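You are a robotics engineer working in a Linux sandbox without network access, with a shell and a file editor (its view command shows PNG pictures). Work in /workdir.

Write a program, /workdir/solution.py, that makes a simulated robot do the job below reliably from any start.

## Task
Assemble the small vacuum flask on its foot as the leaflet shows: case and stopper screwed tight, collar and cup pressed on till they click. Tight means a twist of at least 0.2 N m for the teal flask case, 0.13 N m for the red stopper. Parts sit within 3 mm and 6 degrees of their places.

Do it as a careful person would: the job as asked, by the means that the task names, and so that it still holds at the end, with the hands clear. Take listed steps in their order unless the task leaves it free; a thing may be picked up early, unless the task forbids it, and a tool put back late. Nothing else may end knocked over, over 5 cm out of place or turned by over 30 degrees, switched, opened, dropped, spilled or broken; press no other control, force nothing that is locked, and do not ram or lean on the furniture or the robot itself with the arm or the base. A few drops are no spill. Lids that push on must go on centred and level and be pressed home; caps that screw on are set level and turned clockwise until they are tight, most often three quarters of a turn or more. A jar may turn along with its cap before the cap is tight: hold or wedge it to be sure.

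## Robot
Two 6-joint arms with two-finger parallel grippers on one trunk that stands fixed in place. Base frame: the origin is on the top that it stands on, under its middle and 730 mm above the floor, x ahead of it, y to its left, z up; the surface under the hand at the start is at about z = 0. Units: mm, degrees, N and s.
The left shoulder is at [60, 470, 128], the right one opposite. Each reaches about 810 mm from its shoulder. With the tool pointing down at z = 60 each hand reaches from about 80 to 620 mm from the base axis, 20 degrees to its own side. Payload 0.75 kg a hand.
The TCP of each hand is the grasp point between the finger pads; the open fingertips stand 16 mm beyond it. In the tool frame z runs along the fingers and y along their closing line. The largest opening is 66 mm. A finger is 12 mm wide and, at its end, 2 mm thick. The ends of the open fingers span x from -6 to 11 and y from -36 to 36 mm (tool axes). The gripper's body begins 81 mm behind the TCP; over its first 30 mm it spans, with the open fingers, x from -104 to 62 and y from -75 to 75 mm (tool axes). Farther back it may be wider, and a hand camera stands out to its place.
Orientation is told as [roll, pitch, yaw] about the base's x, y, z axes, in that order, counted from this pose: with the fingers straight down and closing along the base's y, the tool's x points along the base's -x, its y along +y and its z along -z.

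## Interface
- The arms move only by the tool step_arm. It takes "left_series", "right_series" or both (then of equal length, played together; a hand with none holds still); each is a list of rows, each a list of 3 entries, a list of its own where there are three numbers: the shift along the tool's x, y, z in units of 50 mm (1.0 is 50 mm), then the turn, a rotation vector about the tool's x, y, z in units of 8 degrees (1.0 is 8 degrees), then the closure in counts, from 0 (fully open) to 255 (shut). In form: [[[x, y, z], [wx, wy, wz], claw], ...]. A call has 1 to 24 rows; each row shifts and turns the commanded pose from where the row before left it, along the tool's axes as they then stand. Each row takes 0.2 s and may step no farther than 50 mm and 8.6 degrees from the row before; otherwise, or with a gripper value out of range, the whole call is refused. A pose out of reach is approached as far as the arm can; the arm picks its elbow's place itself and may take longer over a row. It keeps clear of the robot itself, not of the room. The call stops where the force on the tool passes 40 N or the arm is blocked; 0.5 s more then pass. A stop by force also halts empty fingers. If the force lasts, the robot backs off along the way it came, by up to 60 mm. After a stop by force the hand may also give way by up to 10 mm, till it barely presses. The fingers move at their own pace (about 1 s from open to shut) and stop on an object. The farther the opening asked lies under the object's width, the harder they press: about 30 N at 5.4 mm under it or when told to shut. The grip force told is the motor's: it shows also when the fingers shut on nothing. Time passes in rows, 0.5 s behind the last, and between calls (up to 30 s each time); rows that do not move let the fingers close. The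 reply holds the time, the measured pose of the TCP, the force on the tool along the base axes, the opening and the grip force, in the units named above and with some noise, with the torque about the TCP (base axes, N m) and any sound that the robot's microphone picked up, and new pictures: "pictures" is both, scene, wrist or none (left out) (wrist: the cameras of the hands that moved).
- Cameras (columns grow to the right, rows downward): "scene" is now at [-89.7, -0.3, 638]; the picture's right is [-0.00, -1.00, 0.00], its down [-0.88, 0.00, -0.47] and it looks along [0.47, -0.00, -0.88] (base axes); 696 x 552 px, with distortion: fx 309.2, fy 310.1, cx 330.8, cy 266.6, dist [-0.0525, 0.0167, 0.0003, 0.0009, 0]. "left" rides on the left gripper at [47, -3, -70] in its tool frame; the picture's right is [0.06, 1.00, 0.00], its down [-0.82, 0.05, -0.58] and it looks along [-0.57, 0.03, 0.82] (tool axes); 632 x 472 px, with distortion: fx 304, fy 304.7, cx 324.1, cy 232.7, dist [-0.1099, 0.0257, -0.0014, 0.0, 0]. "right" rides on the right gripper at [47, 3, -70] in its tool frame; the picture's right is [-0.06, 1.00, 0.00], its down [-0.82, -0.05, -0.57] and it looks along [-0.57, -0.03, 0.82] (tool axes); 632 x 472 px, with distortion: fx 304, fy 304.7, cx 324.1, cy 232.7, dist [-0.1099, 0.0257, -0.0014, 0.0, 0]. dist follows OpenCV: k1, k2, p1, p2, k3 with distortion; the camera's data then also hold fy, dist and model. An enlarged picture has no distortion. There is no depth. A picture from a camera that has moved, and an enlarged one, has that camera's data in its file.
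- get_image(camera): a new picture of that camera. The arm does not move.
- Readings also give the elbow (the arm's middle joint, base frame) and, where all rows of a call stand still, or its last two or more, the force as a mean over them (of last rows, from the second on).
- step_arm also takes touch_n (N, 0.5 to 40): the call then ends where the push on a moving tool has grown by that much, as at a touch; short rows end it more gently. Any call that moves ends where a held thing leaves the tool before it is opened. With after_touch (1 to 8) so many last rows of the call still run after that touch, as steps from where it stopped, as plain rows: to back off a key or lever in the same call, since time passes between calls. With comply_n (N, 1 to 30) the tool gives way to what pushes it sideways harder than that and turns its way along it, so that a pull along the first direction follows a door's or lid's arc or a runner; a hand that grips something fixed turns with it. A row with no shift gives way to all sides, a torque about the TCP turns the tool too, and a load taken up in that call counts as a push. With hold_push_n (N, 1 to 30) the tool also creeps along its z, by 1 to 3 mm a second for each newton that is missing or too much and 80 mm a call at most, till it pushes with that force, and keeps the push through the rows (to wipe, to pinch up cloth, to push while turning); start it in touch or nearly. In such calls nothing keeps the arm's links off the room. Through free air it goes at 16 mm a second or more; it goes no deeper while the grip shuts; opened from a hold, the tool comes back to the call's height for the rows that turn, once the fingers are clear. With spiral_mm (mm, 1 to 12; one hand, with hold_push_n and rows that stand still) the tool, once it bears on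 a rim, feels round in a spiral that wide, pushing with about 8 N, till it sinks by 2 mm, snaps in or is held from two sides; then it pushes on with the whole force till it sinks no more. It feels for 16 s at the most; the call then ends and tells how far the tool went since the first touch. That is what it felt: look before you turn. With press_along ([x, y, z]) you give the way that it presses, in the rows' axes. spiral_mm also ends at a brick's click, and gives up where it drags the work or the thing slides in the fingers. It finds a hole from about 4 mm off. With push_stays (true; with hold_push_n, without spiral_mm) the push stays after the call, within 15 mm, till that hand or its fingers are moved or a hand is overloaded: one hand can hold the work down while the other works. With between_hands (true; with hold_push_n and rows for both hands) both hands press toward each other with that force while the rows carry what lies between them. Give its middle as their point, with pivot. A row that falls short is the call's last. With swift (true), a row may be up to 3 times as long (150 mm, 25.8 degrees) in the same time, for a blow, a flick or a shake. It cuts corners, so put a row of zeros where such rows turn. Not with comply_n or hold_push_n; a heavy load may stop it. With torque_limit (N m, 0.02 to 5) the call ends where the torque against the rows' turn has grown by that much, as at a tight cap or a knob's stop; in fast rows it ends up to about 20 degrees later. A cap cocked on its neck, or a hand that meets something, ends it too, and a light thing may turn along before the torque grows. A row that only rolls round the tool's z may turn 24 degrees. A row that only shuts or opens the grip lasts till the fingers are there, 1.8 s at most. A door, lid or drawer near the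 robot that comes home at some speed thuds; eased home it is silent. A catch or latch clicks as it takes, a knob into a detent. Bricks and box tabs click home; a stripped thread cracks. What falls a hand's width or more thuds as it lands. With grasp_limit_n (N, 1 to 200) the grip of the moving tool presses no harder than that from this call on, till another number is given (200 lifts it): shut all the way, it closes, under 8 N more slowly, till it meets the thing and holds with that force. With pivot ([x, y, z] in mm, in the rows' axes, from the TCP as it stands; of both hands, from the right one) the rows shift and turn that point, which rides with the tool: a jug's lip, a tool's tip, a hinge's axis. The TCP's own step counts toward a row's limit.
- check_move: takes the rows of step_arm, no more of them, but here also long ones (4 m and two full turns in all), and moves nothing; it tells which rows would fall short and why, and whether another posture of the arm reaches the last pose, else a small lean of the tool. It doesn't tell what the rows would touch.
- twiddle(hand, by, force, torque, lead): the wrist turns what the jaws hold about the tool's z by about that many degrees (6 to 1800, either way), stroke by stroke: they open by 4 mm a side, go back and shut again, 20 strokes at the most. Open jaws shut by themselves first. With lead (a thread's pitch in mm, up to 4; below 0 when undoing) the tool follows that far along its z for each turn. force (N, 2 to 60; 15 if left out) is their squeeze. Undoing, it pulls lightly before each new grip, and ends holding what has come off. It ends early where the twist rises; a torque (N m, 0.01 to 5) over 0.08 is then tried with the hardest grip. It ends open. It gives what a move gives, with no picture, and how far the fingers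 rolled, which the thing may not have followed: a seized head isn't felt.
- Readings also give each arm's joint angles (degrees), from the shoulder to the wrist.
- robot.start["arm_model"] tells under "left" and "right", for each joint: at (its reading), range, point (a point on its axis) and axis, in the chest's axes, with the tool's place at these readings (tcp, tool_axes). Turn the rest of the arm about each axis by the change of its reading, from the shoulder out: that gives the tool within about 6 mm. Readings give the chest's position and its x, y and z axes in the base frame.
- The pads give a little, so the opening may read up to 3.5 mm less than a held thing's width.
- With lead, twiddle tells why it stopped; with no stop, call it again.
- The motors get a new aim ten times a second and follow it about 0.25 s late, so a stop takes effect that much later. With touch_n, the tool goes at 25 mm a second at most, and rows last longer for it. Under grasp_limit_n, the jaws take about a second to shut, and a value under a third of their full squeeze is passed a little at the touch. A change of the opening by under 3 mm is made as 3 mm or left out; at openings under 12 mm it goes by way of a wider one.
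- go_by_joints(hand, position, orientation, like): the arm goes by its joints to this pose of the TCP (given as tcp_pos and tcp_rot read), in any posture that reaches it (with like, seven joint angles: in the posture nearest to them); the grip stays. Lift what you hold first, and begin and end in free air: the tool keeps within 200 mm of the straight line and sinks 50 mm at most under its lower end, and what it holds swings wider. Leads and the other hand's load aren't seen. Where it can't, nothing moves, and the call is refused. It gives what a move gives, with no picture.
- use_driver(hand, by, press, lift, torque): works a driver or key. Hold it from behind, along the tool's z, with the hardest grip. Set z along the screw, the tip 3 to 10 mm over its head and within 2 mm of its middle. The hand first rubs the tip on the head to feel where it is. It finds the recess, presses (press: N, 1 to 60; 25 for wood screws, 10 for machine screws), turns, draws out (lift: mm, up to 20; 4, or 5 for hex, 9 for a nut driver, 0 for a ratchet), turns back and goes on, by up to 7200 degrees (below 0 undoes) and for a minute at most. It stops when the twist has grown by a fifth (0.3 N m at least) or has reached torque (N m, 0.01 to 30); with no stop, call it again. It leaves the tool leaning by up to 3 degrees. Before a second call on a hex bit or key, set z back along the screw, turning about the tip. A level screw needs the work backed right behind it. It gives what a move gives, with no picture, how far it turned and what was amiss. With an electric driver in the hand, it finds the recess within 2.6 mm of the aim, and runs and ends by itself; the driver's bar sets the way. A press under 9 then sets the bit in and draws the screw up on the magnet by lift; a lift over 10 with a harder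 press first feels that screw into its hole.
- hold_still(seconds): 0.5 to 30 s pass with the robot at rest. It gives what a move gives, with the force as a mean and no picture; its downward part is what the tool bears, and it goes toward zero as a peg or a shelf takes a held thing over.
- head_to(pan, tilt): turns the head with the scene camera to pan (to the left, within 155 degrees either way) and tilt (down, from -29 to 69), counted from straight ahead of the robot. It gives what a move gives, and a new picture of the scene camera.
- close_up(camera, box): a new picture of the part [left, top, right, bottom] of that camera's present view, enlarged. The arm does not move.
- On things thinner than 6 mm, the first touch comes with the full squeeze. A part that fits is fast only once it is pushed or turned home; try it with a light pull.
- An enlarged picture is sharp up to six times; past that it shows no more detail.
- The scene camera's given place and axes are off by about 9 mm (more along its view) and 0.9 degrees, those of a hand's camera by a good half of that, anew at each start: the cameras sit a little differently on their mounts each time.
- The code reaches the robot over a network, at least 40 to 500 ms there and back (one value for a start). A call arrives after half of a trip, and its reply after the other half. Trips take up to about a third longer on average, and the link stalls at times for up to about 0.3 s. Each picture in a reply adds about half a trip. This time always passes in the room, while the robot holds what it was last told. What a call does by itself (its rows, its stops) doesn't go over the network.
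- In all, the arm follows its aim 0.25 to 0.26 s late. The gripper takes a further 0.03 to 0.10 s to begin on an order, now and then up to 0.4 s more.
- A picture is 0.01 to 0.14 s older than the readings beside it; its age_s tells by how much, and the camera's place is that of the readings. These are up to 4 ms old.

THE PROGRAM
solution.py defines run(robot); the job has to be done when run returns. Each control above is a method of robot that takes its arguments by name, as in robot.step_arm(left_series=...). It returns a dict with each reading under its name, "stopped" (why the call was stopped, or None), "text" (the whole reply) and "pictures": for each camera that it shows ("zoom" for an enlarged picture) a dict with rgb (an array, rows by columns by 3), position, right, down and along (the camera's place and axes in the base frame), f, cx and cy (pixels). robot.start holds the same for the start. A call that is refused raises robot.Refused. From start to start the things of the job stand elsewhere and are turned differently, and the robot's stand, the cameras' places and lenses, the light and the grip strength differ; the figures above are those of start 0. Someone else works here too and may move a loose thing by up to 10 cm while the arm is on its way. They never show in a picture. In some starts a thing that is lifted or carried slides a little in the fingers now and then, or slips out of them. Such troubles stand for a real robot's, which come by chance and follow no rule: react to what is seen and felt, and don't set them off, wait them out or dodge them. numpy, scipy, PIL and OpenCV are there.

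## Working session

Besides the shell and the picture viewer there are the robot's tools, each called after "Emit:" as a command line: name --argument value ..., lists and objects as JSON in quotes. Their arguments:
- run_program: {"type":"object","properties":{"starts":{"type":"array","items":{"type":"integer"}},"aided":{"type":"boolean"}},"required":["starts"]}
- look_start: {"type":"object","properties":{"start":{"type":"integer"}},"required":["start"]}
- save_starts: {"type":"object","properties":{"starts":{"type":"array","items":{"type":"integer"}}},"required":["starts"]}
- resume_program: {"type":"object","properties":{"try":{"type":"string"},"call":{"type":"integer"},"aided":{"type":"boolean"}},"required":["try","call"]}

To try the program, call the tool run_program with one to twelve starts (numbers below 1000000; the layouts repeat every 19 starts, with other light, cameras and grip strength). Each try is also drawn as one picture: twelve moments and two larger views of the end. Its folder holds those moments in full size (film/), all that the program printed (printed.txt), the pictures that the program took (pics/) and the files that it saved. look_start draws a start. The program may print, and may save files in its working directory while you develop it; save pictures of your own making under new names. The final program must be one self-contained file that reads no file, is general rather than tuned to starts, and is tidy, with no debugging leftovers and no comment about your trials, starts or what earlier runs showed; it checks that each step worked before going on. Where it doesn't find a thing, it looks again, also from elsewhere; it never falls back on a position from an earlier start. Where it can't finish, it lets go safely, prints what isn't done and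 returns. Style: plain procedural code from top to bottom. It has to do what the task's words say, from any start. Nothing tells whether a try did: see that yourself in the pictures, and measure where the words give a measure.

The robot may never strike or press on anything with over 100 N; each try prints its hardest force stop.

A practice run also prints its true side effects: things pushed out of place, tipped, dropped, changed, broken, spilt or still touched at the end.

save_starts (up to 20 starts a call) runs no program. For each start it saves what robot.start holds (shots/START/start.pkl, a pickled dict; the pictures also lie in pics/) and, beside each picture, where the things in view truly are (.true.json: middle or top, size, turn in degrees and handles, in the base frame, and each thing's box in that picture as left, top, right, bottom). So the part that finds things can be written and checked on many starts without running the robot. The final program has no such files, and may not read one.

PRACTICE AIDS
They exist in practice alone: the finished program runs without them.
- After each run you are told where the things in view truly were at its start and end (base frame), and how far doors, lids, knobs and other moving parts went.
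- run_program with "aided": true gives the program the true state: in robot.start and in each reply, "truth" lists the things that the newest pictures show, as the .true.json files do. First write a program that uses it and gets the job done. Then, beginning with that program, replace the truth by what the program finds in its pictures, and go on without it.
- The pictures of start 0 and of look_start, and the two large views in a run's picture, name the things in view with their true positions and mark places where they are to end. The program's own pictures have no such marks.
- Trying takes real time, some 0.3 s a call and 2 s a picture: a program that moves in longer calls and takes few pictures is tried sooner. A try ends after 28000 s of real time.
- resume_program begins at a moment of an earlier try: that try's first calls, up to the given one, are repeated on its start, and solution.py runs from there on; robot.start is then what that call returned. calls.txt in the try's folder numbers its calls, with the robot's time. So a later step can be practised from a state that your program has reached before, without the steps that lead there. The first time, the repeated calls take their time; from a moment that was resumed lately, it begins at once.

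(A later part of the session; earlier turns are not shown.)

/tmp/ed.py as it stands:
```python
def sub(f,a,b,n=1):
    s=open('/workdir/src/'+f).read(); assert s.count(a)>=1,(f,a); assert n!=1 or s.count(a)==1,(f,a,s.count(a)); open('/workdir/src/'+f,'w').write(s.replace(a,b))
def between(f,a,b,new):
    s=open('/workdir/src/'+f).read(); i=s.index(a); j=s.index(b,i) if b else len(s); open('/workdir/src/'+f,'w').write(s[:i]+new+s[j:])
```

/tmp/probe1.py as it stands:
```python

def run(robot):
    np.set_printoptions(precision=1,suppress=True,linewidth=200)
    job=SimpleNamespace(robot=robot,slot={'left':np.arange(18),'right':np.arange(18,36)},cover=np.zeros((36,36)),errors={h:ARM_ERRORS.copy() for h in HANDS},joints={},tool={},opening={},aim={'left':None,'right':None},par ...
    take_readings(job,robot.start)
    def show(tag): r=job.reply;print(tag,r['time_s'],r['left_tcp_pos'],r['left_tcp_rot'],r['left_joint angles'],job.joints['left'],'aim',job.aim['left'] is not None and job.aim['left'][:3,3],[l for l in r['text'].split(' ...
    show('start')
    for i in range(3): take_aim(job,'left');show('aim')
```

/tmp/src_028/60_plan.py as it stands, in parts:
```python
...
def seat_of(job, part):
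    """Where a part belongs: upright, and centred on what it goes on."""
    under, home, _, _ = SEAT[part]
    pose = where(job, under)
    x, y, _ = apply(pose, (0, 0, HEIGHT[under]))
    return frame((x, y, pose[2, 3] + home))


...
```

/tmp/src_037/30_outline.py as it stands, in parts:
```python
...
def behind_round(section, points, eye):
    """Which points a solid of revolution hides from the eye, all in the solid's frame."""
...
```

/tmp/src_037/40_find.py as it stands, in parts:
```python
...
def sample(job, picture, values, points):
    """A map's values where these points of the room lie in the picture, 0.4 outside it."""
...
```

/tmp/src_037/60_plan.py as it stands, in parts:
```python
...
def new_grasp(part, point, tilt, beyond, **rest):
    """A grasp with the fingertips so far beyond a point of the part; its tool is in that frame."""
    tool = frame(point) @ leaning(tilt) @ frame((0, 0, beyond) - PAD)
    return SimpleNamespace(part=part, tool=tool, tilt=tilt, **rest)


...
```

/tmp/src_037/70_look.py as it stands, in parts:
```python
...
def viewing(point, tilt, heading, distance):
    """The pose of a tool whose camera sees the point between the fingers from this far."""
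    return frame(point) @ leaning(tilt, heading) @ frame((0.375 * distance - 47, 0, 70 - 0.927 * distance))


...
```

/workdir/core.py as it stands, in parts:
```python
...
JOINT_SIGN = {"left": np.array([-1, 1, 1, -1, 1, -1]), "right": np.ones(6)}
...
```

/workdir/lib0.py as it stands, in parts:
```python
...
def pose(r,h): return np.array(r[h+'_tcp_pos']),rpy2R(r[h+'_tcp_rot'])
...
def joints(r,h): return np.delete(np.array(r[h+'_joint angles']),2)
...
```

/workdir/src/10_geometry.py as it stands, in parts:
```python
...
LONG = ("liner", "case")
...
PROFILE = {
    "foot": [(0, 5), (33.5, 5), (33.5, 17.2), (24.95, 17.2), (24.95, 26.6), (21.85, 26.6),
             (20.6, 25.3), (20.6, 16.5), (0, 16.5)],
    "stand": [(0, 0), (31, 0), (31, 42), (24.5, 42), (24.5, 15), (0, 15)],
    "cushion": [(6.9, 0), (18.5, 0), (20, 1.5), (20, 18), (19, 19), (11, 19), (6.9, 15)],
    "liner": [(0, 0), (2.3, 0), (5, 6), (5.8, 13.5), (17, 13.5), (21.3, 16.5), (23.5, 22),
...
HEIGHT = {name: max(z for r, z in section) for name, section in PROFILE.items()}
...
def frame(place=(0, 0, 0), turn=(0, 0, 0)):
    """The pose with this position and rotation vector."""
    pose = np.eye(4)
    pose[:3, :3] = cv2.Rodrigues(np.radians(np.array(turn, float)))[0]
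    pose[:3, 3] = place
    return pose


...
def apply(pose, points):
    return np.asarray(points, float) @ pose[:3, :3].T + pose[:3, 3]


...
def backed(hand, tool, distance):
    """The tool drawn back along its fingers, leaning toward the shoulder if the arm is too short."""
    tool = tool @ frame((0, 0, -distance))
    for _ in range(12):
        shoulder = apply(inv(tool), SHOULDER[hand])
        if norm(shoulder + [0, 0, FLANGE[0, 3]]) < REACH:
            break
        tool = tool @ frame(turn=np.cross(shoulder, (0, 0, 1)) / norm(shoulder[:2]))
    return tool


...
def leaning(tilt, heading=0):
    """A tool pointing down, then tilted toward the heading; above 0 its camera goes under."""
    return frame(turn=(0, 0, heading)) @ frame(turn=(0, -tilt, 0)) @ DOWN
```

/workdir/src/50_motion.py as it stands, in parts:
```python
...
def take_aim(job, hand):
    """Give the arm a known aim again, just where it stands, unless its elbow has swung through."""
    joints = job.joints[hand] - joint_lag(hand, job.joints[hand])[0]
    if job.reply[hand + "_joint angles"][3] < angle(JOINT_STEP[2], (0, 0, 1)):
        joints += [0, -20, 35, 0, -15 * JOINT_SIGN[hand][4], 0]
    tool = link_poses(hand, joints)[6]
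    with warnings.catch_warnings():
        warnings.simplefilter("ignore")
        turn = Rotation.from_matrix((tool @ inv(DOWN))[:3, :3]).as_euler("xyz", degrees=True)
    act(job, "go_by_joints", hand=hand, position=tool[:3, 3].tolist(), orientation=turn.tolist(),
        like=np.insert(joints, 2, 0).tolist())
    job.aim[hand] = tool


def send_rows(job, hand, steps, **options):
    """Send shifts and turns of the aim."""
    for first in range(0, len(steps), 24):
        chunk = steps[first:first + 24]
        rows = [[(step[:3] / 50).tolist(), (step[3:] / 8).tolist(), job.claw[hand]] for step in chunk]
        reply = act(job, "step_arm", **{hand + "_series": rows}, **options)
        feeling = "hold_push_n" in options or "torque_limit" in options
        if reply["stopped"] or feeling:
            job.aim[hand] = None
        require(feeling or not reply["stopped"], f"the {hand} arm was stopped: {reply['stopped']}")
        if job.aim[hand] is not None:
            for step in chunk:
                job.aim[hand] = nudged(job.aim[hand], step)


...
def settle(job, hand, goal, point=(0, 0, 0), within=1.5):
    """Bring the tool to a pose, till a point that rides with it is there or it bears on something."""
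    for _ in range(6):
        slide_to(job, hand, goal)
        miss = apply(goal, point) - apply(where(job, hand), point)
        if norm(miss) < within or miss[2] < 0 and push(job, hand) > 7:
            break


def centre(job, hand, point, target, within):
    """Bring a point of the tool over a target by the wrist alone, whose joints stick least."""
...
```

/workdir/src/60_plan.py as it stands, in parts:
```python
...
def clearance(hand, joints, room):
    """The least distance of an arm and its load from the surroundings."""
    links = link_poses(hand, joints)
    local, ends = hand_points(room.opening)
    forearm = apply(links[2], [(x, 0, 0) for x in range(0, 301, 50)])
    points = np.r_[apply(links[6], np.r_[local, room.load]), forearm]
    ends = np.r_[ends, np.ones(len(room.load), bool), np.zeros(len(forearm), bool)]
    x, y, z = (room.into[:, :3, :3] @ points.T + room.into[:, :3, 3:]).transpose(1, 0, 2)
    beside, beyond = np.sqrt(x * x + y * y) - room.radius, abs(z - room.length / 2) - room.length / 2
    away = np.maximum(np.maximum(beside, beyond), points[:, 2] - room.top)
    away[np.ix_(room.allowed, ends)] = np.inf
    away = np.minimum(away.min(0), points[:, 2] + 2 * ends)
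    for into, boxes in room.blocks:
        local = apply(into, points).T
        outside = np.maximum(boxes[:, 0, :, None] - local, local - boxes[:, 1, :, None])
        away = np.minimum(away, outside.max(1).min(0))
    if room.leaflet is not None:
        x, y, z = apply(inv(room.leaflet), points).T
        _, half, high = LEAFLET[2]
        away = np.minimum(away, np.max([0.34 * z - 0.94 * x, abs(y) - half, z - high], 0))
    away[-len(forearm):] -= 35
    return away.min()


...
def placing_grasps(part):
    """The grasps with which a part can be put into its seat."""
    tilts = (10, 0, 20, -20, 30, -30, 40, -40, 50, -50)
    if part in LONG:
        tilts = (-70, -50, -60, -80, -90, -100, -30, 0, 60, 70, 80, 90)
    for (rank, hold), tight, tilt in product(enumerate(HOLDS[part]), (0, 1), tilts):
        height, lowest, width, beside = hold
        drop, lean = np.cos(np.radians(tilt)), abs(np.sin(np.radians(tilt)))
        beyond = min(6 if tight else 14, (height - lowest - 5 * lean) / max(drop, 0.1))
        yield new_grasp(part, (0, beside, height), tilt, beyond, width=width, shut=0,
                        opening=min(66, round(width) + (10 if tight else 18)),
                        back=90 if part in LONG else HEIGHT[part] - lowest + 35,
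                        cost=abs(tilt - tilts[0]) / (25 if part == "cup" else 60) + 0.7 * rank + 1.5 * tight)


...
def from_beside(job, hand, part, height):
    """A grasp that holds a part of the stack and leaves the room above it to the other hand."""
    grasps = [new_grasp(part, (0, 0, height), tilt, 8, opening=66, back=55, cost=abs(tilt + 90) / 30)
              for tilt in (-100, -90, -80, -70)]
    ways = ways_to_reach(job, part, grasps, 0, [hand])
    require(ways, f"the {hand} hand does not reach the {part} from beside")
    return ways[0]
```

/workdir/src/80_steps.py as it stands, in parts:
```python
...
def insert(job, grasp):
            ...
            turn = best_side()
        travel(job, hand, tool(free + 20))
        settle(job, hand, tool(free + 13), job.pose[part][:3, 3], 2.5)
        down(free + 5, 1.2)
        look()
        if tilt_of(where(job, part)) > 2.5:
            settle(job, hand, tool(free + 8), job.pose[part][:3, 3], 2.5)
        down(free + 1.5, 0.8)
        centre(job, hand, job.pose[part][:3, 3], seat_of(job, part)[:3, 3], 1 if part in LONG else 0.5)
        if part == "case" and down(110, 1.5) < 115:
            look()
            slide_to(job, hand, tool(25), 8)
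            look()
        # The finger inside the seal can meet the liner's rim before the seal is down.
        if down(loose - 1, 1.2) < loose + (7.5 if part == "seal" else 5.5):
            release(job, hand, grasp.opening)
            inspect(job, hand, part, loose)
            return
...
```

Emit:
resume_program --try "037_start11" --call 26

```text
start 11: the program ran to its end; ended at 71 s after 3 calls; force stops 0; side effects: none; picture: runs/040_start11/film.png
truly, at the start (base frame, mm): black liner cushion middle [438.0, 194.0, 10.0], turned -3.0 degrees; silvered glass liner middle [301.0, 190.0, 24.0], turned -32.0 degrees; orange shoulder ring middle [190.0, 195.0, 7.0], turned 155.0 degrees; white mouth seal middle [411.0, -57.0, 6.0], turned -137.0 degrees; teal flask case middle [391.0, -193.0, 24.0], turned -180.0 degrees; cream pouring collar middle [428.0, 66.0, 11.0], turned 49.0 degrees; red stopper middle [261.0, -100.0, 15.0], turned -53.0 degrees; cream cup middle [139.0, 42.0, 29.0], turned -112.0 degrees; flask foot middle [300.0, 30.0, 16.0], turned -90.0 degrees; flask leaflet middle [624.0, 30.0, 133.0], turned -90.0 degrees
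truly, at the end (base frame, mm): black liner cushion middle [438.0, 194.0, 10.0], turned -3.0 degrees; silvered glass liner middle [301.0, 190.0, 24.0], turned -32.0 degrees; orange shoulder ring middle [190.0, 195.0, 7.0], turned 155.0 degrees; white mouth seal middle [411.0, -57.0, 6.0], turned -137.0 degrees; teal flask case middle [391.0, -193.0, 24.0], turned -180.0 degrees; cream pouring collar middle [428.0, 66.0, 11.0], turned 49.0 degrees; red stopper middle [261.0, -100.0, 15.0], turned -53.0 degrees; cream cup middle [139.0, 42.0, 29.0], turned -112.0 degrees
start 67.5 [517.6, 409.6, 379.9] [2.7, -15.8, -1.3] [9.6, 36.5, 0.0, 0.9, -6.2, 127.1, 4.2] [  9.7  26.4  21.3  -5.5 116.9   5.6] aim False ["left joints allow a turn about the tool's z of: [0.0, 0.0]", 'stops so far: 1', 'stopped in row 23 (left hand): the arm was blocked; the commanded pose is now the measured one']
aim 69.4 [517.7, 410.1, 378.9] [3.1, -15.0, -1.9] [9.6, 34.6, 0.0, 5.1, -6.2, 125.6, 3.8] [  9.6  28.8  16.9  -5.8 119.7   4.6] aim [464.7 420.3 375.9] ['stops so far: 1']
aim 70.4 [517.5, 410.1, 379.0] [3.1, -15.0, -1.9] [9.6, 34.6, 0.0, 5.2, -6.2, 125.6, 3.8] [  9.7  28.7  17.1  -5.8 119.6   4.6] aim [469.  420.5 380.4] ['stops so far: 1']
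aim 71.3 [517.4, 410.1, 379.1] [3.1, -15.0, -1.9] [9.6, 34.6, 0.0, 5.2, -6.2, 125.6, 3.8] [  9.7  28.7  17.1  -5.8 119.6   4.6] aim [468.6 420.5 380.2] ['stops so far: 1']
```

```bash
cd /workdir; cat > /tmp/e1.py <<'E'
exec(open('/tmp/ed.py').read())
sub('50_motion.py','''    """Give the arm a known aim again, just where it stands, unless its elbow has swung through."""
''','''    """Give the arm a known aim again, just where it stands; fold it if the elbow swung through."""
''')
sub('50_motion.py','''        joints += [0, -20, 35, 0, -15 * JOINT_SIGN[hand][4], 0]
''','''        joints[1:3] = -15, 100
''')
E
python3 /tmp/e1.py; ./build.sh; sed -i "s/    for i in range(3): take_aim(job,'left');show('aim')/    take_aim(job,'left');show('aim');park(job,'left');show('park')/" /tmp/probe1.py; cat core.py /tmp/probe1.py > solution.py
```

```text
(no output)
```

Emit:
resume_program --try "037_start11" --call 26

```text
start 11: the program ran to its end; ended at 72 s after 2 calls; force stops 0; side effects: none; picture: runs/041_start11/film.png
truly, at the start (base frame, mm): black liner cushion middle [438.0, 194.0, 10.0], turned -3.0 degrees; silvered glass liner middle [301.0, 190.0, 24.0], turned -32.0 degrees; orange shoulder ring middle [190.0, 195.0, 7.0], turned 155.0 degrees; white mouth seal middle [411.0, -57.0, 6.0], turned -137.0 degrees; teal flask case middle [391.0, -193.0, 24.0], turned -180.0 degrees; cream pouring collar middle [428.0, 66.0, 11.0], turned 49.0 degrees; red stopper middle [261.0, -100.0, 15.0], turned -53.0 degrees; cream cup middle [139.0, 42.0, 29.0], turned -112.0 degrees; flask foot middle [300.0, 30.0, 16.0], turned -90.0 degrees; flask leaflet middle [624.0, 30.0, 133.0], turned -90.0 degrees
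truly, at the end (base frame, mm): black liner cushion middle [438.0, 194.0, 10.0], turned -3.0 degrees; silvered glass liner middle [301.0, 190.0, 24.0], turned -32.0 degrees; orange shoulder ring middle [190.0, 195.0, 7.0], turned 155.0 degrees; white mouth seal middle [411.0, -57.0, 6.0], turned -137.0 degrees; teal flask case middle [391.0, -193.0, 24.0], turned -180.0 degrees; cream pouring collar middle [428.0, 66.0, 11.0], turned 49.0 degrees; red stopper middle [261.0, -100.0, 15.0], turned -53.0 degrees; cream cup middle [139.0, 42.0, 29.0], turned -112.0 degrees; burnt flower die middle [270.0, 640.0, 16.0], turned -90.0 degrees; silver foil guide middle [310.0, 820.0, 40.0], turned -90.0 degrees; black die frame middle [310.0, 820.0, 29.0], turned -90.0 degrees
start 67.5 [517.6, 409.6, 379.9] [2.7, -15.8, -1.3] [9.6, 36.5, 0.0, 0.9, -6.2, 127.1, 4.2] [  9.7  26.4  21.3  -5.5 116.9   5.6] aim False ["left joints allow a turn about the tool's z of: [0.0, 0.0]", 'stops so far: 1', 'stopped in row 23 (left hand): the arm was blocked; the commanded pose is now the measured one']
aim 70.3 [267.9, 451.5, 270.5] [8.2, 22.3, -1.2] [9.7, -13.7, 0.0, 99.9, -5.4, 116.9, 5.4] [  9.8 -13.6  99.8  -5.5 116.9   5.5] aim [264.3 452.7 274.7] ['stops so far: 1']
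park 71.8 [247.5, 468.6, 277.2] [0.3, 0.5, -0.2] [0.7, -31.2, 0.0, 109.3, -0.3, 102.4, 0.4] [  0.7 -31.2 109.4  -0.3 102.3   0.5] aim [246.  469.7 279.7] ["left joints allow a turn about the tool's z of: [170.0, -170.0]", 'stops so far: 1']
```

```bash
cd /workdir; cat src/30_outline.py src/40_find.py; awk 'length>100{print FILENAME": "FNR": "length}' src/*.py
```

```text
# ---------------------------------------------------------------- outlines

# The edges of an open finger that its camera sees, with y counted from the pad.
FINGER_EDGES = np.array([[(8.5, 0, 16), (-1, -0.1, 15.8)], [(-1, -0.1, 15.8), (-11.7, 2.9, -12.6)],
                         [(8.3, 1.9, 17.2), (10.2, 7.85, 5.8)]])


def behind_round(section, points, eye):
    """Which points a solid of revolution hides from the eye, all in the solid's frame."""
    a = np.array(section, float)
    b = np.roll(a, -1, 0)
    px, py, pz = points.T[:, :, None]
    dx, dy, dz = (eye - points).T[:, :, None]
    flat = a[:, 1] == b[:, 1]
    with np.errstate(all="ignore"):
        t = (a[flat, 1] - pz) / dz
        r = np.hypot(px + t * dx, py + t * dy)
        hidden = ((t > 0) & (t < 1) & ((r - a[flat, 0]) * (r - b[flat, 0]) < 0)).any(1)
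        a, b = a[~flat], b[~flat]
        taper = (b[:, 0] - a[:, 0]) / (b[:, 1] - a[:, 1])
        r = a[:, 0] + taper * (pz - a[:, 1])
        square, linear = dx * dx + dy * dy - (taper * dz) ** 2, px * dx + py * dy - r * taper * dz
        root = np.sqrt(linear ** 2 - square * (px * px + py * py - r * r))
        for t in ((-linear - root) / square, (-linear + root) / square):
            z = pz + t * dz
            hidden |= ((t > 0) & (t < 1) & ((z - a[:, 1]) * (z - b[:, 1]) < 0)).any(1)
    return hidden


def behind_boxes(boxes, points, eye):
    """Which points these boxes hide from the eye."""
    t = (boxes - points[:, None, None]) / (eye - points + 1e-9)[:, None, None]
    enter, leave = t.min(2).max(2), t.max(2).min(2)
    return ((enter < leave) & (leave > 0) & (enter < 1)).any(1)


def round_edges(section, eye, spacing):
    """Points and tangents of the rims and silhouettes of a solid of revolution."""
    a = np.array(section, float)
    run = np.roll(a, -1, 0) - a
    normal = run[:, ::-1] * [1, -1] / norm(run, axis=1)[:, None]
    far, facing = np.hypot(eye[0], eye[1]), np.arctan2(eye[1], eye[0])
    rows = []
    for i, (r, z) in enumerate(a):
        if r > 0:
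            turn = np.linspace(0, 2 * np.pi, int(2 * np.pi * r / spacing) + 4, endpoint=False)
            below, above = [n[0] * (far * np.cos(turn - facing) - r) + n[1] * (eye[2] - z) > 0
                            for n in (normal[i - 1], normal[i])]
            sharp = normal[i - 1] @ normal[i] < 0.75
            out = normal[i - 1] + normal[i]
            rows += [(t, r, 0, z, 0, 1, 0, out[0], 0, out[1])
                     for t in turn[(below != above) | (below & sharp)]]
        if normal[i, 0] > 0.05:
            reach = r - normal[i, 1] * (eye[2] - z) / normal[i, 0]
            if abs(reach) < far:
                count = max(1, int(norm(run[i]) / spacing))
                rows += [(facing + side * np.arccos(reach / far), r + u * run[i, 0], 0,
                          z + u * run[i, 1], run[i, 0], 0, run[i, 1], normal[i, 0], 0, normal[i, 1])
                         for side in (-1, 1) for u in (np.arange(count) + 0.5) / count]
    rows = np.array(rows)
    turn = Rotation.from_rotvec(rows[:, :1] * [0, 0, 1])
    points, tangents, outward = (turn.apply(rows[:, k:k + 3]) for k in (1, 4, 7))
    seen = ~behind_round(section, points + 0.15 * outward, eye)
    return points[seen], tangents[seen] / norm(tangents[seen], axis=1)[:, None]


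def straight_edges(lines, spacing):
    points, tangents = [], []
    for start, end in lines:
        count = int(norm(end - start) / spacing)
        points += [start + (end - start) * (k + 1) / (count + 1) for k in range(count)]
        tangents += [(end - start) / norm(end - start)] * count
    return np.array(points), np.array(tangents)


def foot_edges(eye):
    """The level edges of the plate, its clamps and the foot's eight flats, and the boss."""
    corners = np.pi / 8 + np.pi / 4 * np.arange(8)
    loops = [np.c_[35.72 * np.cos(corners), 35.72 * np.sin(corners), np.full(8, z)] for z in (5, 17.3)]
    loops += [np.array([(x0, y0, z), (x1, y0, z), (x1, y1, z), (x0, y1, z)])
              for (x0, y0, low), (x1, y1, high) in PLATE for z in (low, high)]
    points, tangents = straight_edges(
        [line for loop in loops for line in zip(loop, np.roll(loop, -1, 0))], 3)
    sight = (eye - points) / norm(eye - points, axis=1)[:, None]
    seen = ~behind_boxes(PLATE, points + 0.1 * sight, eye)
    seen &= ~behind_round(PROFILE["foot"], points + 0.8 * sight, eye)
    rims, along = round_edges(PROFILE["foot"], eye, 3)
    boss = rims[:, 2] > 26
    return np.r_[points[seen], rims[boss]], np.r_[tangents[seen], along[boss]]


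def visible_edges(job, viewer, name, poses=None):
    """The edges of a thing, in its frame, that nothing known hides from a camera."""
    poses = poses or {other: where(job, other) for other in (*HANDS, *job.pose)}
    eye = (inv(poses[name]) @ poses[viewer])[:3, 3]
    if name in HANDS:
        finger = FINGER_EDGES + [0, job.opening[name] / 2, 0]
        return straight_edges(np.r_[finger, finger * [1, -1, 1]], 0.7)
    if name == "foot":
        points, tangents = foot_edges(eye)
    else:
        points, tangents = round_edges(PROFILE[name], eye, 2.5 if name in LONG else 1.5)
    seen = np.ones(len(points), bool)
    for other in poses:
        into = inv(poses[other])
        there, origin = apply(into @ poses[name], points), (into @ poses[viewer])[:3, 3]
        if other in HANDS:
            boxes = hand_boxes(job.opening[other])
            seen &= ~behind_boxes(boxes[:8] if viewer.startswith(other) else boxes, there, origin)
        elif other in PROFILE and other != name:
            seen &= ~behind_round(PROFILE[other], there + 0.3 * (origin - there) / norm(eye), origin)
    return points[seen], tangents[seen]


# ---------------------------------------------------------------- matching outlines to pictures

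# The share of an outline that has to meet edges; what mirrors, glares or is dark shows fewer.
LEAST_SHARE = {"liner": 0.35, "stopper": 0.38, "cup": 0.45}


def prepared(picture, viewer):
    """A picture with what the matching needs: even noise, and edge directions."""
    smooth = cv2.GaussianBlur(16 * np.sqrt(picture["rgb"].astype(np.float32) + 8), (0, 0), 1)
    across, down = (cv2.Sobel(smooth, cv2.CV_32F, *order) / 8 for order in ((1, 0), (0, 1)))
    doubled = np.dstack([(across ** 2 - down ** 2).sum(2), (2 * across * down).sum(2)])
    power = norm(doubled, axis=2)
    grain = max(0.5, np.sqrt(np.median(power)))
    ridges = cv2.GaussianBlur(doubled / (power + 12 * grain ** 2)[..., None], (0, 0), 1.5)
    return dict(picture, viewer=viewer, size=np.array(power.shape[::-1]), smooth=smooth,
                ridges=ridges, grain=grain)


def project(picture, points):
    """The pixels of points that are given in the camera's frame."""
    depth = np.maximum(points[..., 2], 1e-3)
    x, y = points[..., 0] / depth, points[..., 1] / depth
    k1, k2, p1, p2 = picture.get("dist", np.zeros(4))[:4]
    r2 = np.minimum(x * x + y * y, 3)
    swell = 1 + k1 * r2 + k2 * r2 * r2
    x, y = (x * swell + 2 * p1 * x * y + p2 * (r2 + 2 * x * x),
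            y * swell + 2 * p2 * x * y + p1 * (r2 + 2 * y * y))
    return np.stack([picture["cx"] + picture["f"] * x,
                     picture["cy"] + picture.get("fy", picture["f"]) * y], -1)


def in_picture(picture, pose, points, margin=5):
    local = apply(pose, points)
    pixels = project(picture, local)
    inside = (pixels > margin) & (pixels < picture["size"] - margin)
    return inside.all(-1) & (local[..., 2] > 0.5 * norm(local, axis=-1))


def drawn(picture, pose, points, tangents):
    """Pixels and normals of an outline, and how the pixels follow a step of its pose."""
    pixels = project(picture, apply(pose, points))
    by_shift = np.stack([project(picture, apply(pose, points + 0.01 * axis)) - pixels
                         for axis in np.eye(3)], -1) / 0.01
    along = (by_shift @ tangents[..., None])[..., 0]
    normals = along[:, ::-1] * [1, -1] / (norm(along, axis=1)[:, None] + 1e-9)
    by_turn = np.radians(np.cross(points[:, None], by_shift))
    return pixels, normals, np.concatenate([by_shift, by_turn], -1)


def nearest_edges(picture, pixels, normals, reach):
    """How far along each normal the likeliest edge lies, and whether there is one."""
    steps = np.arange(-reach - 2, reach + 3)
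    section = 0
    for beside in (-2, 0, 2):
        at = (pixels + beside * normals[:, ::-1] * [1, -1])[:, None]
        at = (at + steps[:, None] * normals[:, None]).astype(np.float32)
        section = section + cv2.remap(picture["smooth"], at, None, cv2.INTER_LINEAR,
                                      borderMode=cv2.BORDER_REPLICATE) / 3
    rise = norm(section[:, 2:] - section[:, :-2], axis=2) / 2 / picture["grain"]
    inner, steps = rise[:, 1:-1], steps[2:-2]
    peak = (inner >= rise[:, :-2]) & (inner > rise[:, 2:]) & (inner > 1.8)
    worth = peak * np.log1p(inner) * np.exp(-(steps / reach) ** 2)
    best, row = worth.argmax(1), np.arange(len(pixels))
    left, top, right = rise[row, best], rise[row, best + 1], rise[row, best + 2]
    fine = np.clip(0.5 * (left - right) / (left - 2 * top + right - 1e-9), -0.5, 0.5)
    return steps[best] + fine, worth[row, best] > 0


def rough_step(picture, pose, points, tangents, cover):
    """Search the whole range of likely poses for the one whose outline meets most edges."""
    pixels, normals, slope = drawn(picture, pose, points, tangents)
    size, axes = np.linalg.eigh(cover)
    root = axes * np.sqrt(size)
    slide = slope.mean(0) @ root
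    warp = (normals[:, None] @ (slope @ root - slide))[:, 0]
    _, spread, ways = np.linalg.svd(warp / np.sqrt(len(points)), full_matrices=False)
    grids = [np.arange(-n, n + 1) * 2.5 / s for s in spread[:2] for n in [min(7, int(s * 1.2 + 0.5))]]
    drift = slide @ slide.T + np.eye(2)
    reach = int(min(110, 3.5 * np.sqrt(drift.diagonal().max())))
    shifts = np.mgrid[-reach:reach + 1, -reach:reach + 1][::-1].transpose(1, 2, 0)
    unlikely = (shifts @ inv(drift) * shifts).sum(-1)
    first, second = np.pad(picture["ridges"].transpose(2, 0, 1), [(0, 0)] + [(reach, reach)] * 2)
    every = slice(None, None, max(1, len(points) // 120))
    best = -np.inf, pixels
    for amounts in product(*grids):
        trial = nudged(pose, root @ (amounts @ ways[:2]))
        moved, normals, _ = drawn(picture, trial, points, tangents)
        moved += pixels.mean(0) - moved.mean(0)
        corners = np.clip(moved[every].round(), 0, picture["size"] - 1)
        score = np.zeros(unlikely.shape, np.float32)
        for (u, v), (a, b) in zip(corners.astype(int), normals[every].tolist()):
            window = slice(v, v + 2 * reach + 1), slice(u, u + 2 * reach + 1)
            score += (a * a - b * b) * first[window] + 2 * a * b * second[window]
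        score = score / len(corners) - 0.004 * (unlikely + np.dot(amounts, amounts))
        if score.max() > best[0]:
            best = score.max(), moved + shifts.reshape(-1, 2)[score.argmax()]
    step = np.zeros(6)
    for _ in range(3):
        pixels, _, slope = drawn(picture, nudged(pose, step), points, tangents)
        slope = slope.reshape(-1, 6)
        wanted = slope.T @ ((best[1] - pixels).ravel() + slope @ step)
        step = np.linalg.solve(slope.T @ slope + 4 * len(points) * inv(cover) / 10, wanted)
    return step


def match(job, picture, name):
    """Fit a thing's outline to a picture. Gives the share of it that met edges, among others."""
    viewer = picture["viewer"]
    pose, slope = relation(job, viewer, name)
    sight = inv(pose)[:3, 3]
    shape_doubt = np.diag([0.1, 0.1, 0.1, 0.05, 0.05, 0.05]) ** 2
    size_doubt = 0.7 if name in SOFT and job.parent[name] in HANDS else 0.1
    shape_doubt[:3, :3] += np.outer(sight, sight) * (size_doubt / RADIUS.get(name, 20)) ** 2
    before = slope @ job.cover @ slope.T + shape_doubt
    fit = SimpleNamespace(slope=slope, shape_doubt=shape_doubt, step=np.zeros(6),
                          share=0.0, count=0, surprise=0.0, pose=where(job, name))
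    poses = {other: where(job, other) for other in (*HANDS, *job.pose)}
    for reach in (None, 4, 3, 3, 2, 2):
        if reach in (None, 4):
            poses[name] = poses[viewer] @ nudged(pose, fit.step)
            points, tangents = visible_edges(job, viewer, name, poses)
            inside = in_picture(picture, nudged(pose, fit.step), points)
            points, tangents = points[inside], tangents[inside]
            if len(points) < 20:
                return fit
        if reach is None:
            fit.step = rough_step(picture, pose, points, tangents, before)
            continue
        pixels, normals, by_step = drawn(picture, nudged(pose, fit.step), points, tangents)
        rows = (normals[:, None] @ by_step)[:, 0]
        offset, found = nearest_edges(picture, pixels, normals, reach)
        offset += rows @ fit.step
        for _ in range(4):
            miss = offset - rows @ fit.step
            weight = found / (1 + (miss / (0.25 * reach)) ** 2) * 100 / len(points)
            fit.weight, fit.pull = rows.T @ (rows * weight[:, None]), rows.T @ (weight * offset)
            fit.step = np.linalg.solve(fit.weight + inv(before), fit.pull)
    fit.share, fit.count = np.mean(found & (abs(miss) < 1)), len(points)
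    fit.surprise = np.sqrt(fit.step @ inv(before) @ fit.step)
    fit.pose = poses[viewer] @ nudged(pose, fit.step)
    return fit


def measure(job, picture, name):
    """Match a thing and, where the match is good and believable, take it into the estimate."""
    fit = match(job, picture, name)
    good = fit.share >= LEAST_SHARE.get(name, 0.5) and fit.surprise < 6
    if good:
        absorb(job, fit)
    return good


def likely_slides(job, picture, part):
    """The few poses, slid and swung between the pads, in which a held part meets most edges."""
    viewer, size = picture["viewer"], picture["size"]
    view, ridges = inv(job.pose[viewer]), cv2.GaussianBlur(picture["ridges"], (0, 0), 1.5)
    shifts = np.mgrid[-12:12:33j, 0:1, -12:12:33j].reshape(3, -1).T

    def best_shift(swing, skew):
        sideways = np.cross(job.pose[part][:3, 2], (0, 1, 0))
        pose = frame(PAD / 2, (0, swing, 0)) @ frame(turn=skew * sideways)
        pose = pose @ frame(-PAD / 2) @ job.pose[part]
        poses = {job.parent[part]: np.eye(4), viewer: job.pose[viewer], part: pose}
        points, tangents = visible_edges(job, viewer, part, poses)
        every = slice(None, None, max(1, len(points) // 100))
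        a, b = drawn(picture, view @ pose, points[every], tangents[every])[1].T
        pixels = project(picture, apply(view, apply(pose, points[every]) + shifts[:, None]))
        u, v = np.clip(pixels.round(), 0, size - 1).astype(int).transpose(2, 0, 1)
        score = (ridges[v, u] * np.c_[a * a - b * b, 2 * a * b]).sum(2).mean(1)
        return score.max(), frame(shifts[score.argmax()]) @ pose

    swings, chosen = range(-76, 77, 2) if part in LONG else range(-39, 40, 3), []
    for swing in sorted(swings, key=lambda swing: -best_shift(swing, 0)[0]):
        if len(chosen) < 3 and all(abs(swing - other) > 3 for other in chosen):
            chosen.append(swing)
    return [max((best_shift(swing, skew) for skew in np.arange(-6, 7, 1.5)),
                key=lambda entry: entry[0])[1] for swing in chosen]


def track(job, picture, name, doubt, guesses=()):
    """Measure a thing that may have shifted, if a shift explains the picture clearly better."""
    unmoved = match(job, picture, name)
    best = 4, job
    for guess in (job.pose[name], *guesses):
        trial = imagined(job)
        trial.pose[name] = guess
        loosen(trial, name, doubt)
        fit = match(trial, picture, name)
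        gain = (fit.share - max(unmoved.share, 0.3)) * fit.count
        if gain > best[0] + 8:
            best = gain, trial
    found = measure(best[1], picture, name)
    if found:
        vars(job).update(vars(best[1]))
    return found


# ---------------------------------------------------------------- finding things on the table

# Colours as ranges of log(red / green), log(blue / green) and log(green), less the table's.
COLOUR = {
    "case": [(-2, -0.25), (-1, 1), (-1, 2)],
    "foot": [(-2, -0.25), (-1, 1), (-1, 2)],
    "stand": [(-0.25, -0.05), (-0.2, 0.16), (-1.5, 1)],
    "cup": [(-0.27, -0.04), (-0.3, 0.35), (-0.7, 2)],
    "liner": [(-2, -0.06), (-1, 1), (-2, 2)],
    "collar": [(-0.27, -0.04), (-0.3, 0.3), (-0.3, 2)],
    "seal": [(-0.27, -0.05), (0.07, 0.4), (-0.2, 2)],
    "cushion": [(-0.3, -0.06), (0.05, 0.4), (-3, -0.05)],
    "ring": [(0.15, 3), (-3, -0.15), (-2, 2)],
    "stopper": [(0.2, 3), (-0.15, 1), (-2, 2)],
}
WORK_AREA = np.array([(-70, -560), (560, 560)])

# The leaflet's sloping face, from the middle of its lower edge.
LEAFLET = np.array([(0, -210, 0), (0, 210, 0), (96, 210, 265), (96, -210, 265)])


def table_grid(spacing):
    (x0, y0), (x1, y1) = WORK_AREA
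    return np.mgrid[x0:x1:spacing, y0:y1:spacing, 0:1].reshape(3, -1).T.astype(float)


def sample(job, picture, values, points):
    """A map's values where these points of the room lie in the picture, 0.4 outside it."""
    local = apply(inv(where(job, picture["viewer"])), points)
    pixels = project(picture, local).reshape(-1, 2).round().astype(int)
    kept = np.clip(pixels, 0, np.array(values.shape[1::-1]) - 1)
    found = values[kept[:, 1], kept[:, 0]].astype(np.float32)
    found[(kept != pixels).any(1)] = 0.4
    return found.reshape(points.shape[:-1] + values.shape[2:])


def tints(job, picture):
    """Each pixel's colour relative to the table's."""
    red, green, blue = np.log(cv2.GaussianBlur(picture["rgb"], (0, 0), 1) + np.float32(6)).T
    tint = np.array([red - green, blue - green, green]).T
    spots = table_grid(15)
    spots = spots[in_picture(picture, inv(where(job, picture["viewer"])), spots)]
    table = sample(job, picture, tint, spots)
    return tint - np.median(table[table[:, 0] >= np.median(table[:, 0])], axis=0)


def solid_points(name):
    """Points spread through a round thing's material."""
    section = np.array(PROFILE[name], np.float32)
    step = max(2, HEIGHT[name] / 16)
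    inside = [(r, z) for r in np.arange(1, RADIUS[name] * (0.8 if name == "liner" else 1), 1.5)
              for z in np.arange(step / 2, HEIGHT[name], step)
              if cv2.pointPolygonTest(section, (r, z), False) > 0]
    r, z = np.array(inside)[np.linspace(0, len(inside) - 1, 90).astype(int)].T
    turn = 2.4 * np.arange(len(r))
    return np.c_[r * np.cos(turn), r * np.sin(turn), z]


@lru_cache(maxsize=None)
def hull_points(name):
    turn = np.linspace(0, 2 * np.pi, 16, endpoint=False)
    return np.array([(r * np.cos(t), r * np.sin(t), z) for r, z in PROFILE[name] for t in turn])


def blot(job, picture, mask, points):
    """Mark the convex area that these points of the room cover in the picture."""
    local = apply(inv(where(job, picture["viewer"])), points)
    local = local[local[:, 2] > 0.3 * norm(local, axis=1)]
    if len(local) > 2:
        cv2.fillConvexPoly(mask, cv2.convexHull(project(picture, local).astype(np.int32)), 1)


def find_leaflet(job, picture, tint):
    """The leaflet's lower edge is where the wood ends along a line of its length."""
    pale = tint[..., 0] < -0.08
    along = np.linspace(-205, 205, 21)
    inside = np.array([(x, y, 0) for x in (4, 12) for y in along])
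    outside = np.array([(-5, y, 0) for y in along] + [(5, y, 0) for y in (-230, -220, 220, 230)])
    places = np.mgrid[330:640:3, -300:300:10, 0:1].reshape(3, -1).T
    best = 0.4, None
    for turn in np.arange(-12, 13, 1.5):
        pose = frame(turn=(0, 0, turn))
        within, around = (sample(job, picture, pale, places[:, None] + apply(pose, points)).mean(1)
                          for points in (inside, outside))
        if (within - around).max() > best[0]:
            best = (within - around).max(), frame(places[(within - around).argmax()]) @ pose
    return best[1]


def on_table(name, tilt):
    """The pose of a thing that touches the table over the origin, its axis tilted so far."""
    if name == "foot":
        return np.eye(4)
    pose = frame(turn=(0, tilt, 0)) @ frame((0, 0, -HEIGHT[name] / 2))
    return lifted(pose, -apply(pose, hull_points(name))[:, 2].min())


def of_colour(tint, name):
    low, high = np.array(COLOUR[name]).T
    return ((tint > low) & (tint < high)).all(-1)


def likely_poses(job, picture, coloured, name, rest):
    """The few poses in which a thing best fills a patch of its colour."""
    inside = apply(rest, solid_points(name))
    hull = apply(rest, hull_points(name))
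    ways = np.array([(np.cos(t), np.sin(t), 0) for t in np.arange(20) * np.pi / 10])
    high = hull[:, 2].max()
    outside = hull[(hull @ ways.T).argmax(0)] * [1, 1, 0] + ways * (high / 2 + 4) + [0, 0, high / 2]
    places = table_grid(4)
    near = inside[norm(inside[:, :2], axis=1).argsort()[:40:4]]
    places = places[sample(job, picture, coloured, places[:, None] + near).mean(1) > 0.45]
    scored = []
    for turn in [0] if abs(rest[2, 2]) > 0.99 else range(0, 360, 10):
        pose = frame(turn=(0, 0, turn))
        within, around = (sample(job, picture, coloured, places[:, None] + apply(pose, points)).mean(1)
                          for points in (inside, outside))
        score = within - 0.5 * around
        scored += [(score[i], frame(places[i]) @ pose @ rest) for i in score.argsort()[-60:]]
    chosen = []
    for score, pose in sorted(scored, key=lambda entry: -entry[0]):
        if score > 0.4 and len(chosen) < 5 and not any(
                norm(middle(name, pose) - middle(name, other)) < 20
                and angle(pose[:3, 2], other[:3, 2]) < 25 for other in chosen):
            chosen.append(pose)
    return chosen


def overlap(picture, view, coloured, name, pose):
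    """How well the patch that a thing would fill in this pose agrees with its colour, up to 1."""
    rings = apply(pose, hull_points(name)).reshape(-1, 16, 3)
    if name == "liner":
        # Its sides mirror the table, and only a strip along its top shows as grey.
        spokes = rings - rings.mean(1, keepdims=True)
        rings = rings - 0.3 * spokes + norm(spokes, axis=2, keepdims=True) * [0, 0, 0.36]
    pixels = project(picture, apply(view, rings))
    low = np.clip(pixels.min((0, 1)) - 12, 0, picture["size"] - 1).astype(int)
    high = np.clip(pixels.max((0, 1)) + 12, 1, picture["size"]).astype(int)
    window = coloured[low[1]:high[1], low[0]:high[0]]
    patch = np.zeros(window.shape, np.uint8)
    corners = [np.roll(pixels - low, shift, (0, 1)) for shift in ((0, 0), (0, 1), (1, 1), (1, 0))]
    for facet in (8 * np.stack(corners, 2)).astype(np.int32).reshape(-1, 4, 2):
        cv2.fillConvexPoly(patch, facet, 1, shift=3)
    hits = patch[window == 1].sum()
    return hits / ((window == 1).sum() + patch[window == 0].sum() + 0.1 * (patch.sum() - hits) + 1)


def best_overlap(job, picture, coloured, name, pose):
    """Shift and turn a thing on the table till it covers its colour best."""
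    view, about = inv(where(job, picture["viewer"])), frame(middle(name, pose))
    turning = 0 if abs(pose[2, 2]) > 0.99 else 150 / HEIGHT[name]

    def moved(step):
        return about @ frame((*step[:2], 0), (0, 0, step[2] * turning)) @ inv(about) @ pose

    best = minimize(lambda step: -overlap(picture, view, coloured, name, moved(step)), np.zeros(3),
                    method="Nelder-Mead",
                    options=dict(initial_simplex=5 * np.eye(4, 3, -1), xatol=0.7, fatol=0.02))
    return -best.fun, moved(best.x)


def find(job, picture, coloured, name, tilts):
    """Search a whole picture for a thing by colour and outline, and note where it is."""
    best, last = (0, None), last_place(job, name)
    for tilt in tilts:
        for pose in likely_poses(job, picture, coloured, name, on_table(name, tilt)):
            score, pose = best_overlap(job, picture, coloured, name, pose)
            if last is not None:
                score -= max(0, norm((middle(name, pose) - last)[:2]) - 120) / 2000
            trial = imagined(job)
            shift, turn = (1.2, 1) if name == "liner" else (3, 1 if name == "foot" else 6)
            put(trial, name, None, pose, [shift, shift, 0.1, 0.1, 0.1, turn])
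            fit = match(trial, picture, name)
            believable = fit.share > max(LEAST_SHARE.get(name, 0.55), 1.15 - score)
            score += fit.share * (0.3 if name == "liner" else 1)
            if name in job.upset and abs(pose[2, 2]) < 0.1:
                score += 0.08 * pose[:3, 2] @ job.upset[name]
            if believable and score > best[0]:
                loosen(trial, name, [100, 100, 0, 0, 0, 0])
                absorb(trial, fit)
                best = score, trial
    if best[1] is not None:
        vars(job).update(vars(best[1]))
    return best[1] is not None


def search(job, picture, names):
    """Find these things in a picture, the large ones first."""
    tint = tints(job, picture)
    taken = np.zeros(tint.shape[:2], np.uint8)
    if job.leaflet is None:
        job.leaflet = find_leaflet(job, picture, tint)
    if job.leaflet is not None:
        blot(job, picture, taken, apply(job.leaflet, LEAFLET))
    for start, end, radius in TRUNK:
        blot(job, picture, taken, np.array([
            np.add(point, (radius * np.cos(t), radius * np.sin(t), 0))
            for point in (start, end) for t in range(19)]))
    for name in sorted(COLOUR, key=lambda name: name in names):
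        if name in names:
            coloured = np.where(taken, np.float32(0.3), of_colour(tint, name))
            if name in job.upset or not find(job, picture, coloured, name, RESTS[name][:1]):
                find(job, picture, coloured, name, RESTS[name])
        if name in job.pose:
            shape = hull_points(name)
            if name == "foot":
                shape = np.r_[shape, box_corners(PLATE[0])]
                for box in NEXT_DOOR:
                    blot(job, picture, taken, apply(where(job, name), box_corners(box)))
            blot(job, picture, taken, apply(where(job, name), shape))


src/10_geometry.py: 175: 101
src/30_outline.py: 79: 103
src/30_outline.py: 111: 101
src/30_outline.py: 191: 102
src/40_find.py: 116: 103
src/50_motion.py: 60: 102
src/50_motion.py: 106: 102
src/60_plan.py: 59: 101
src/60_plan.py: 177: 109
src/60_plan.py: 315: 101
src/70_look.py: 100: 107
src/80_steps.py: 128: 103
```

```bash
cd /workdir; cat > /tmp/e1.py <<'E'
exec(open('/tmp/ed.py').read())
sub('10_geometry.py','"""The tool drawn back along its fingers, leaning toward the shoulder if the arm is too short."""','"""The tool drawn back along its fingers, leaning toward the shoulder if out of reach."""')
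sub('30_outline.py','''    loops = [np.c_[35.72 * np.cos(corners), 35.72 * np.sin(corners), np.full(8, z)] for z in (5, 17.3)]
''','''    flats = 35.72 * np.c_[np.cos(corners), np.sin(corners)]
    loops = [np.c_[flats, np.full(8, z)] for z in (5, 17.3)]
''')
sub('30_outline.py','''            seen &= ~behind_round(PROFILE[other], there + 0.3 * (origin - there) / norm(eye), origin)
''','''            there += 0.3 * (origin - there) / norm(eye)
            seen &= ~behind_round(PROFILE[other], there, origin)
''')
sub('30_outline.py','''    grids = [np.arange(-n, n + 1) * 2.5 / s for s in spread[:2] for n in [min(7, int(s * 1.2 + 0.5))]]
''','''    counts = [min(7, int(s * 1.2 + 0.5)) for s in spread[:2]]
    grids = [np.arange(-n, n + 1) * 2.5 / s for n, s in zip(counts, spread)]
''')
sub('40_find.py','''        within, around = (sample(job, picture, coloured, places[:, None] + apply(pose, points)).mean(1)
                          for points in (inside, outside))
        score = within - 0.5 * around
''','''        within, around = (sample(job, picture, coloured, places[:, None] + apply(pose, points))
                          for points in (inside, outside))
        score = within.mean(1) - 0.5 * around.mean(1)
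''')
sub('50_motion.py','''        rows = [[(step[:3] / 50).tolist(), (step[3:] / 8).tolist(), job.claw[hand]] for step in chunk]
''','''        rows = [[(step[:3] / 50).tolist(), (step[3:] / 8).tolist(), job.claw[hand]]
                for step in chunk]
''')
sub('50_motion.py','"""Bring the tool to a pose, till a point that rides with it is there or it bears on something."""','"""Bring the tool to a pose, till a point that rides with it is there, or till it bears."""')
sub('60_plan.py','''    beside, beyond = np.sqrt(x * x + y * y) - room.radius, abs(z - room.length / 2) - room.length / 2
''','''    beside = np.sqrt(x * x + y * y) - room.radius
    beyond = abs(z - room.length / 2) - room.length / 2
''')
sub('60_plan.py','''        yield new_grasp(part, (0, beside, height), tilt, beyond, width=width, shut=0,
                        opening=min(66, round(width) + (10 if tight else 18)),
                        back=90 if part in LONG else HEIGHT[part] - lowest + 35,
                        cost=abs(tilt - tilts[0]) / (25 if part == "cup" else 60) + 0.7 * rank + 1.5 * tight)
''','''        cost = abs(tilt - tilts[0]) / (25 if part == "cup" else 60) + 0.7 * rank + 1.5 * tight
        yield new_grasp(part, (0, beside, height), tilt, beyond, width=width, shut=0,
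                        opening=min(66, round(width) + (10 if tight else 18)),
                        back=90 if part in LONG else HEIGHT[part] - lowest + 35, cost=cost)
''')
sub('60_plan.py','''    grasps = [new_grasp(part, (0, 0, height), tilt, 8, opening=66, back=55, cost=abs(tilt + 90) / 30)
              for tilt in (-100, -90, -80, -70)]
''','''    grasps = [new_grasp(part, (0, 0, height), tilt, 8, opening=66, back=55,
                        cost=abs(tilt + 90) / 30) for tilt in (-100, -90, -80, -70)]
''')
sub('70_look.py','''    return frame(point) @ leaning(tilt, heading) @ frame((0.375 * distance - 47, 0, 70 - 0.927 * distance))
''','''    back = frame((0.375 * distance - 47, 0, 70 - 0.927 * distance))
    return frame(point) @ leaning(tilt, heading) @ back
''')
sub('80_steps.py','''        centre(job, hand, job.pose[part][:3, 3], seat_of(job, part)[:3, 3], 1 if part in LONG else 0.5)
''','''        within = 1 if part in LONG else 0.5
        centre(job, hand, job.pose[part][:3, 3], seat_of(job, part)[:3, 3], within)
''')
E
python3 /tmp/e1.py; awk 'length>100{print FILENAME": "FNR": "length}' src/*.py; ./build.sh devtools.py; cat /tmp/s.sh
```

```text
#!/bin/sh
# summary of runs
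for d in /workdir/runs/$1_start*; do echo "== $d"; grep "TURN True\|heard\|SEATED\|!!\|LOST\|REFUSED" $d/dev.txt | sed "s/step_arm //; s/  */ /g; s/'press_along': \[[^]]*\]//; s/'\(left\|right\)_series': //; s/^SEATED/S/; s/ helper.*\(\[('stopper\)/ \1/; s/, ('foot.*//" | cut -c1-${2:-150}; done
```

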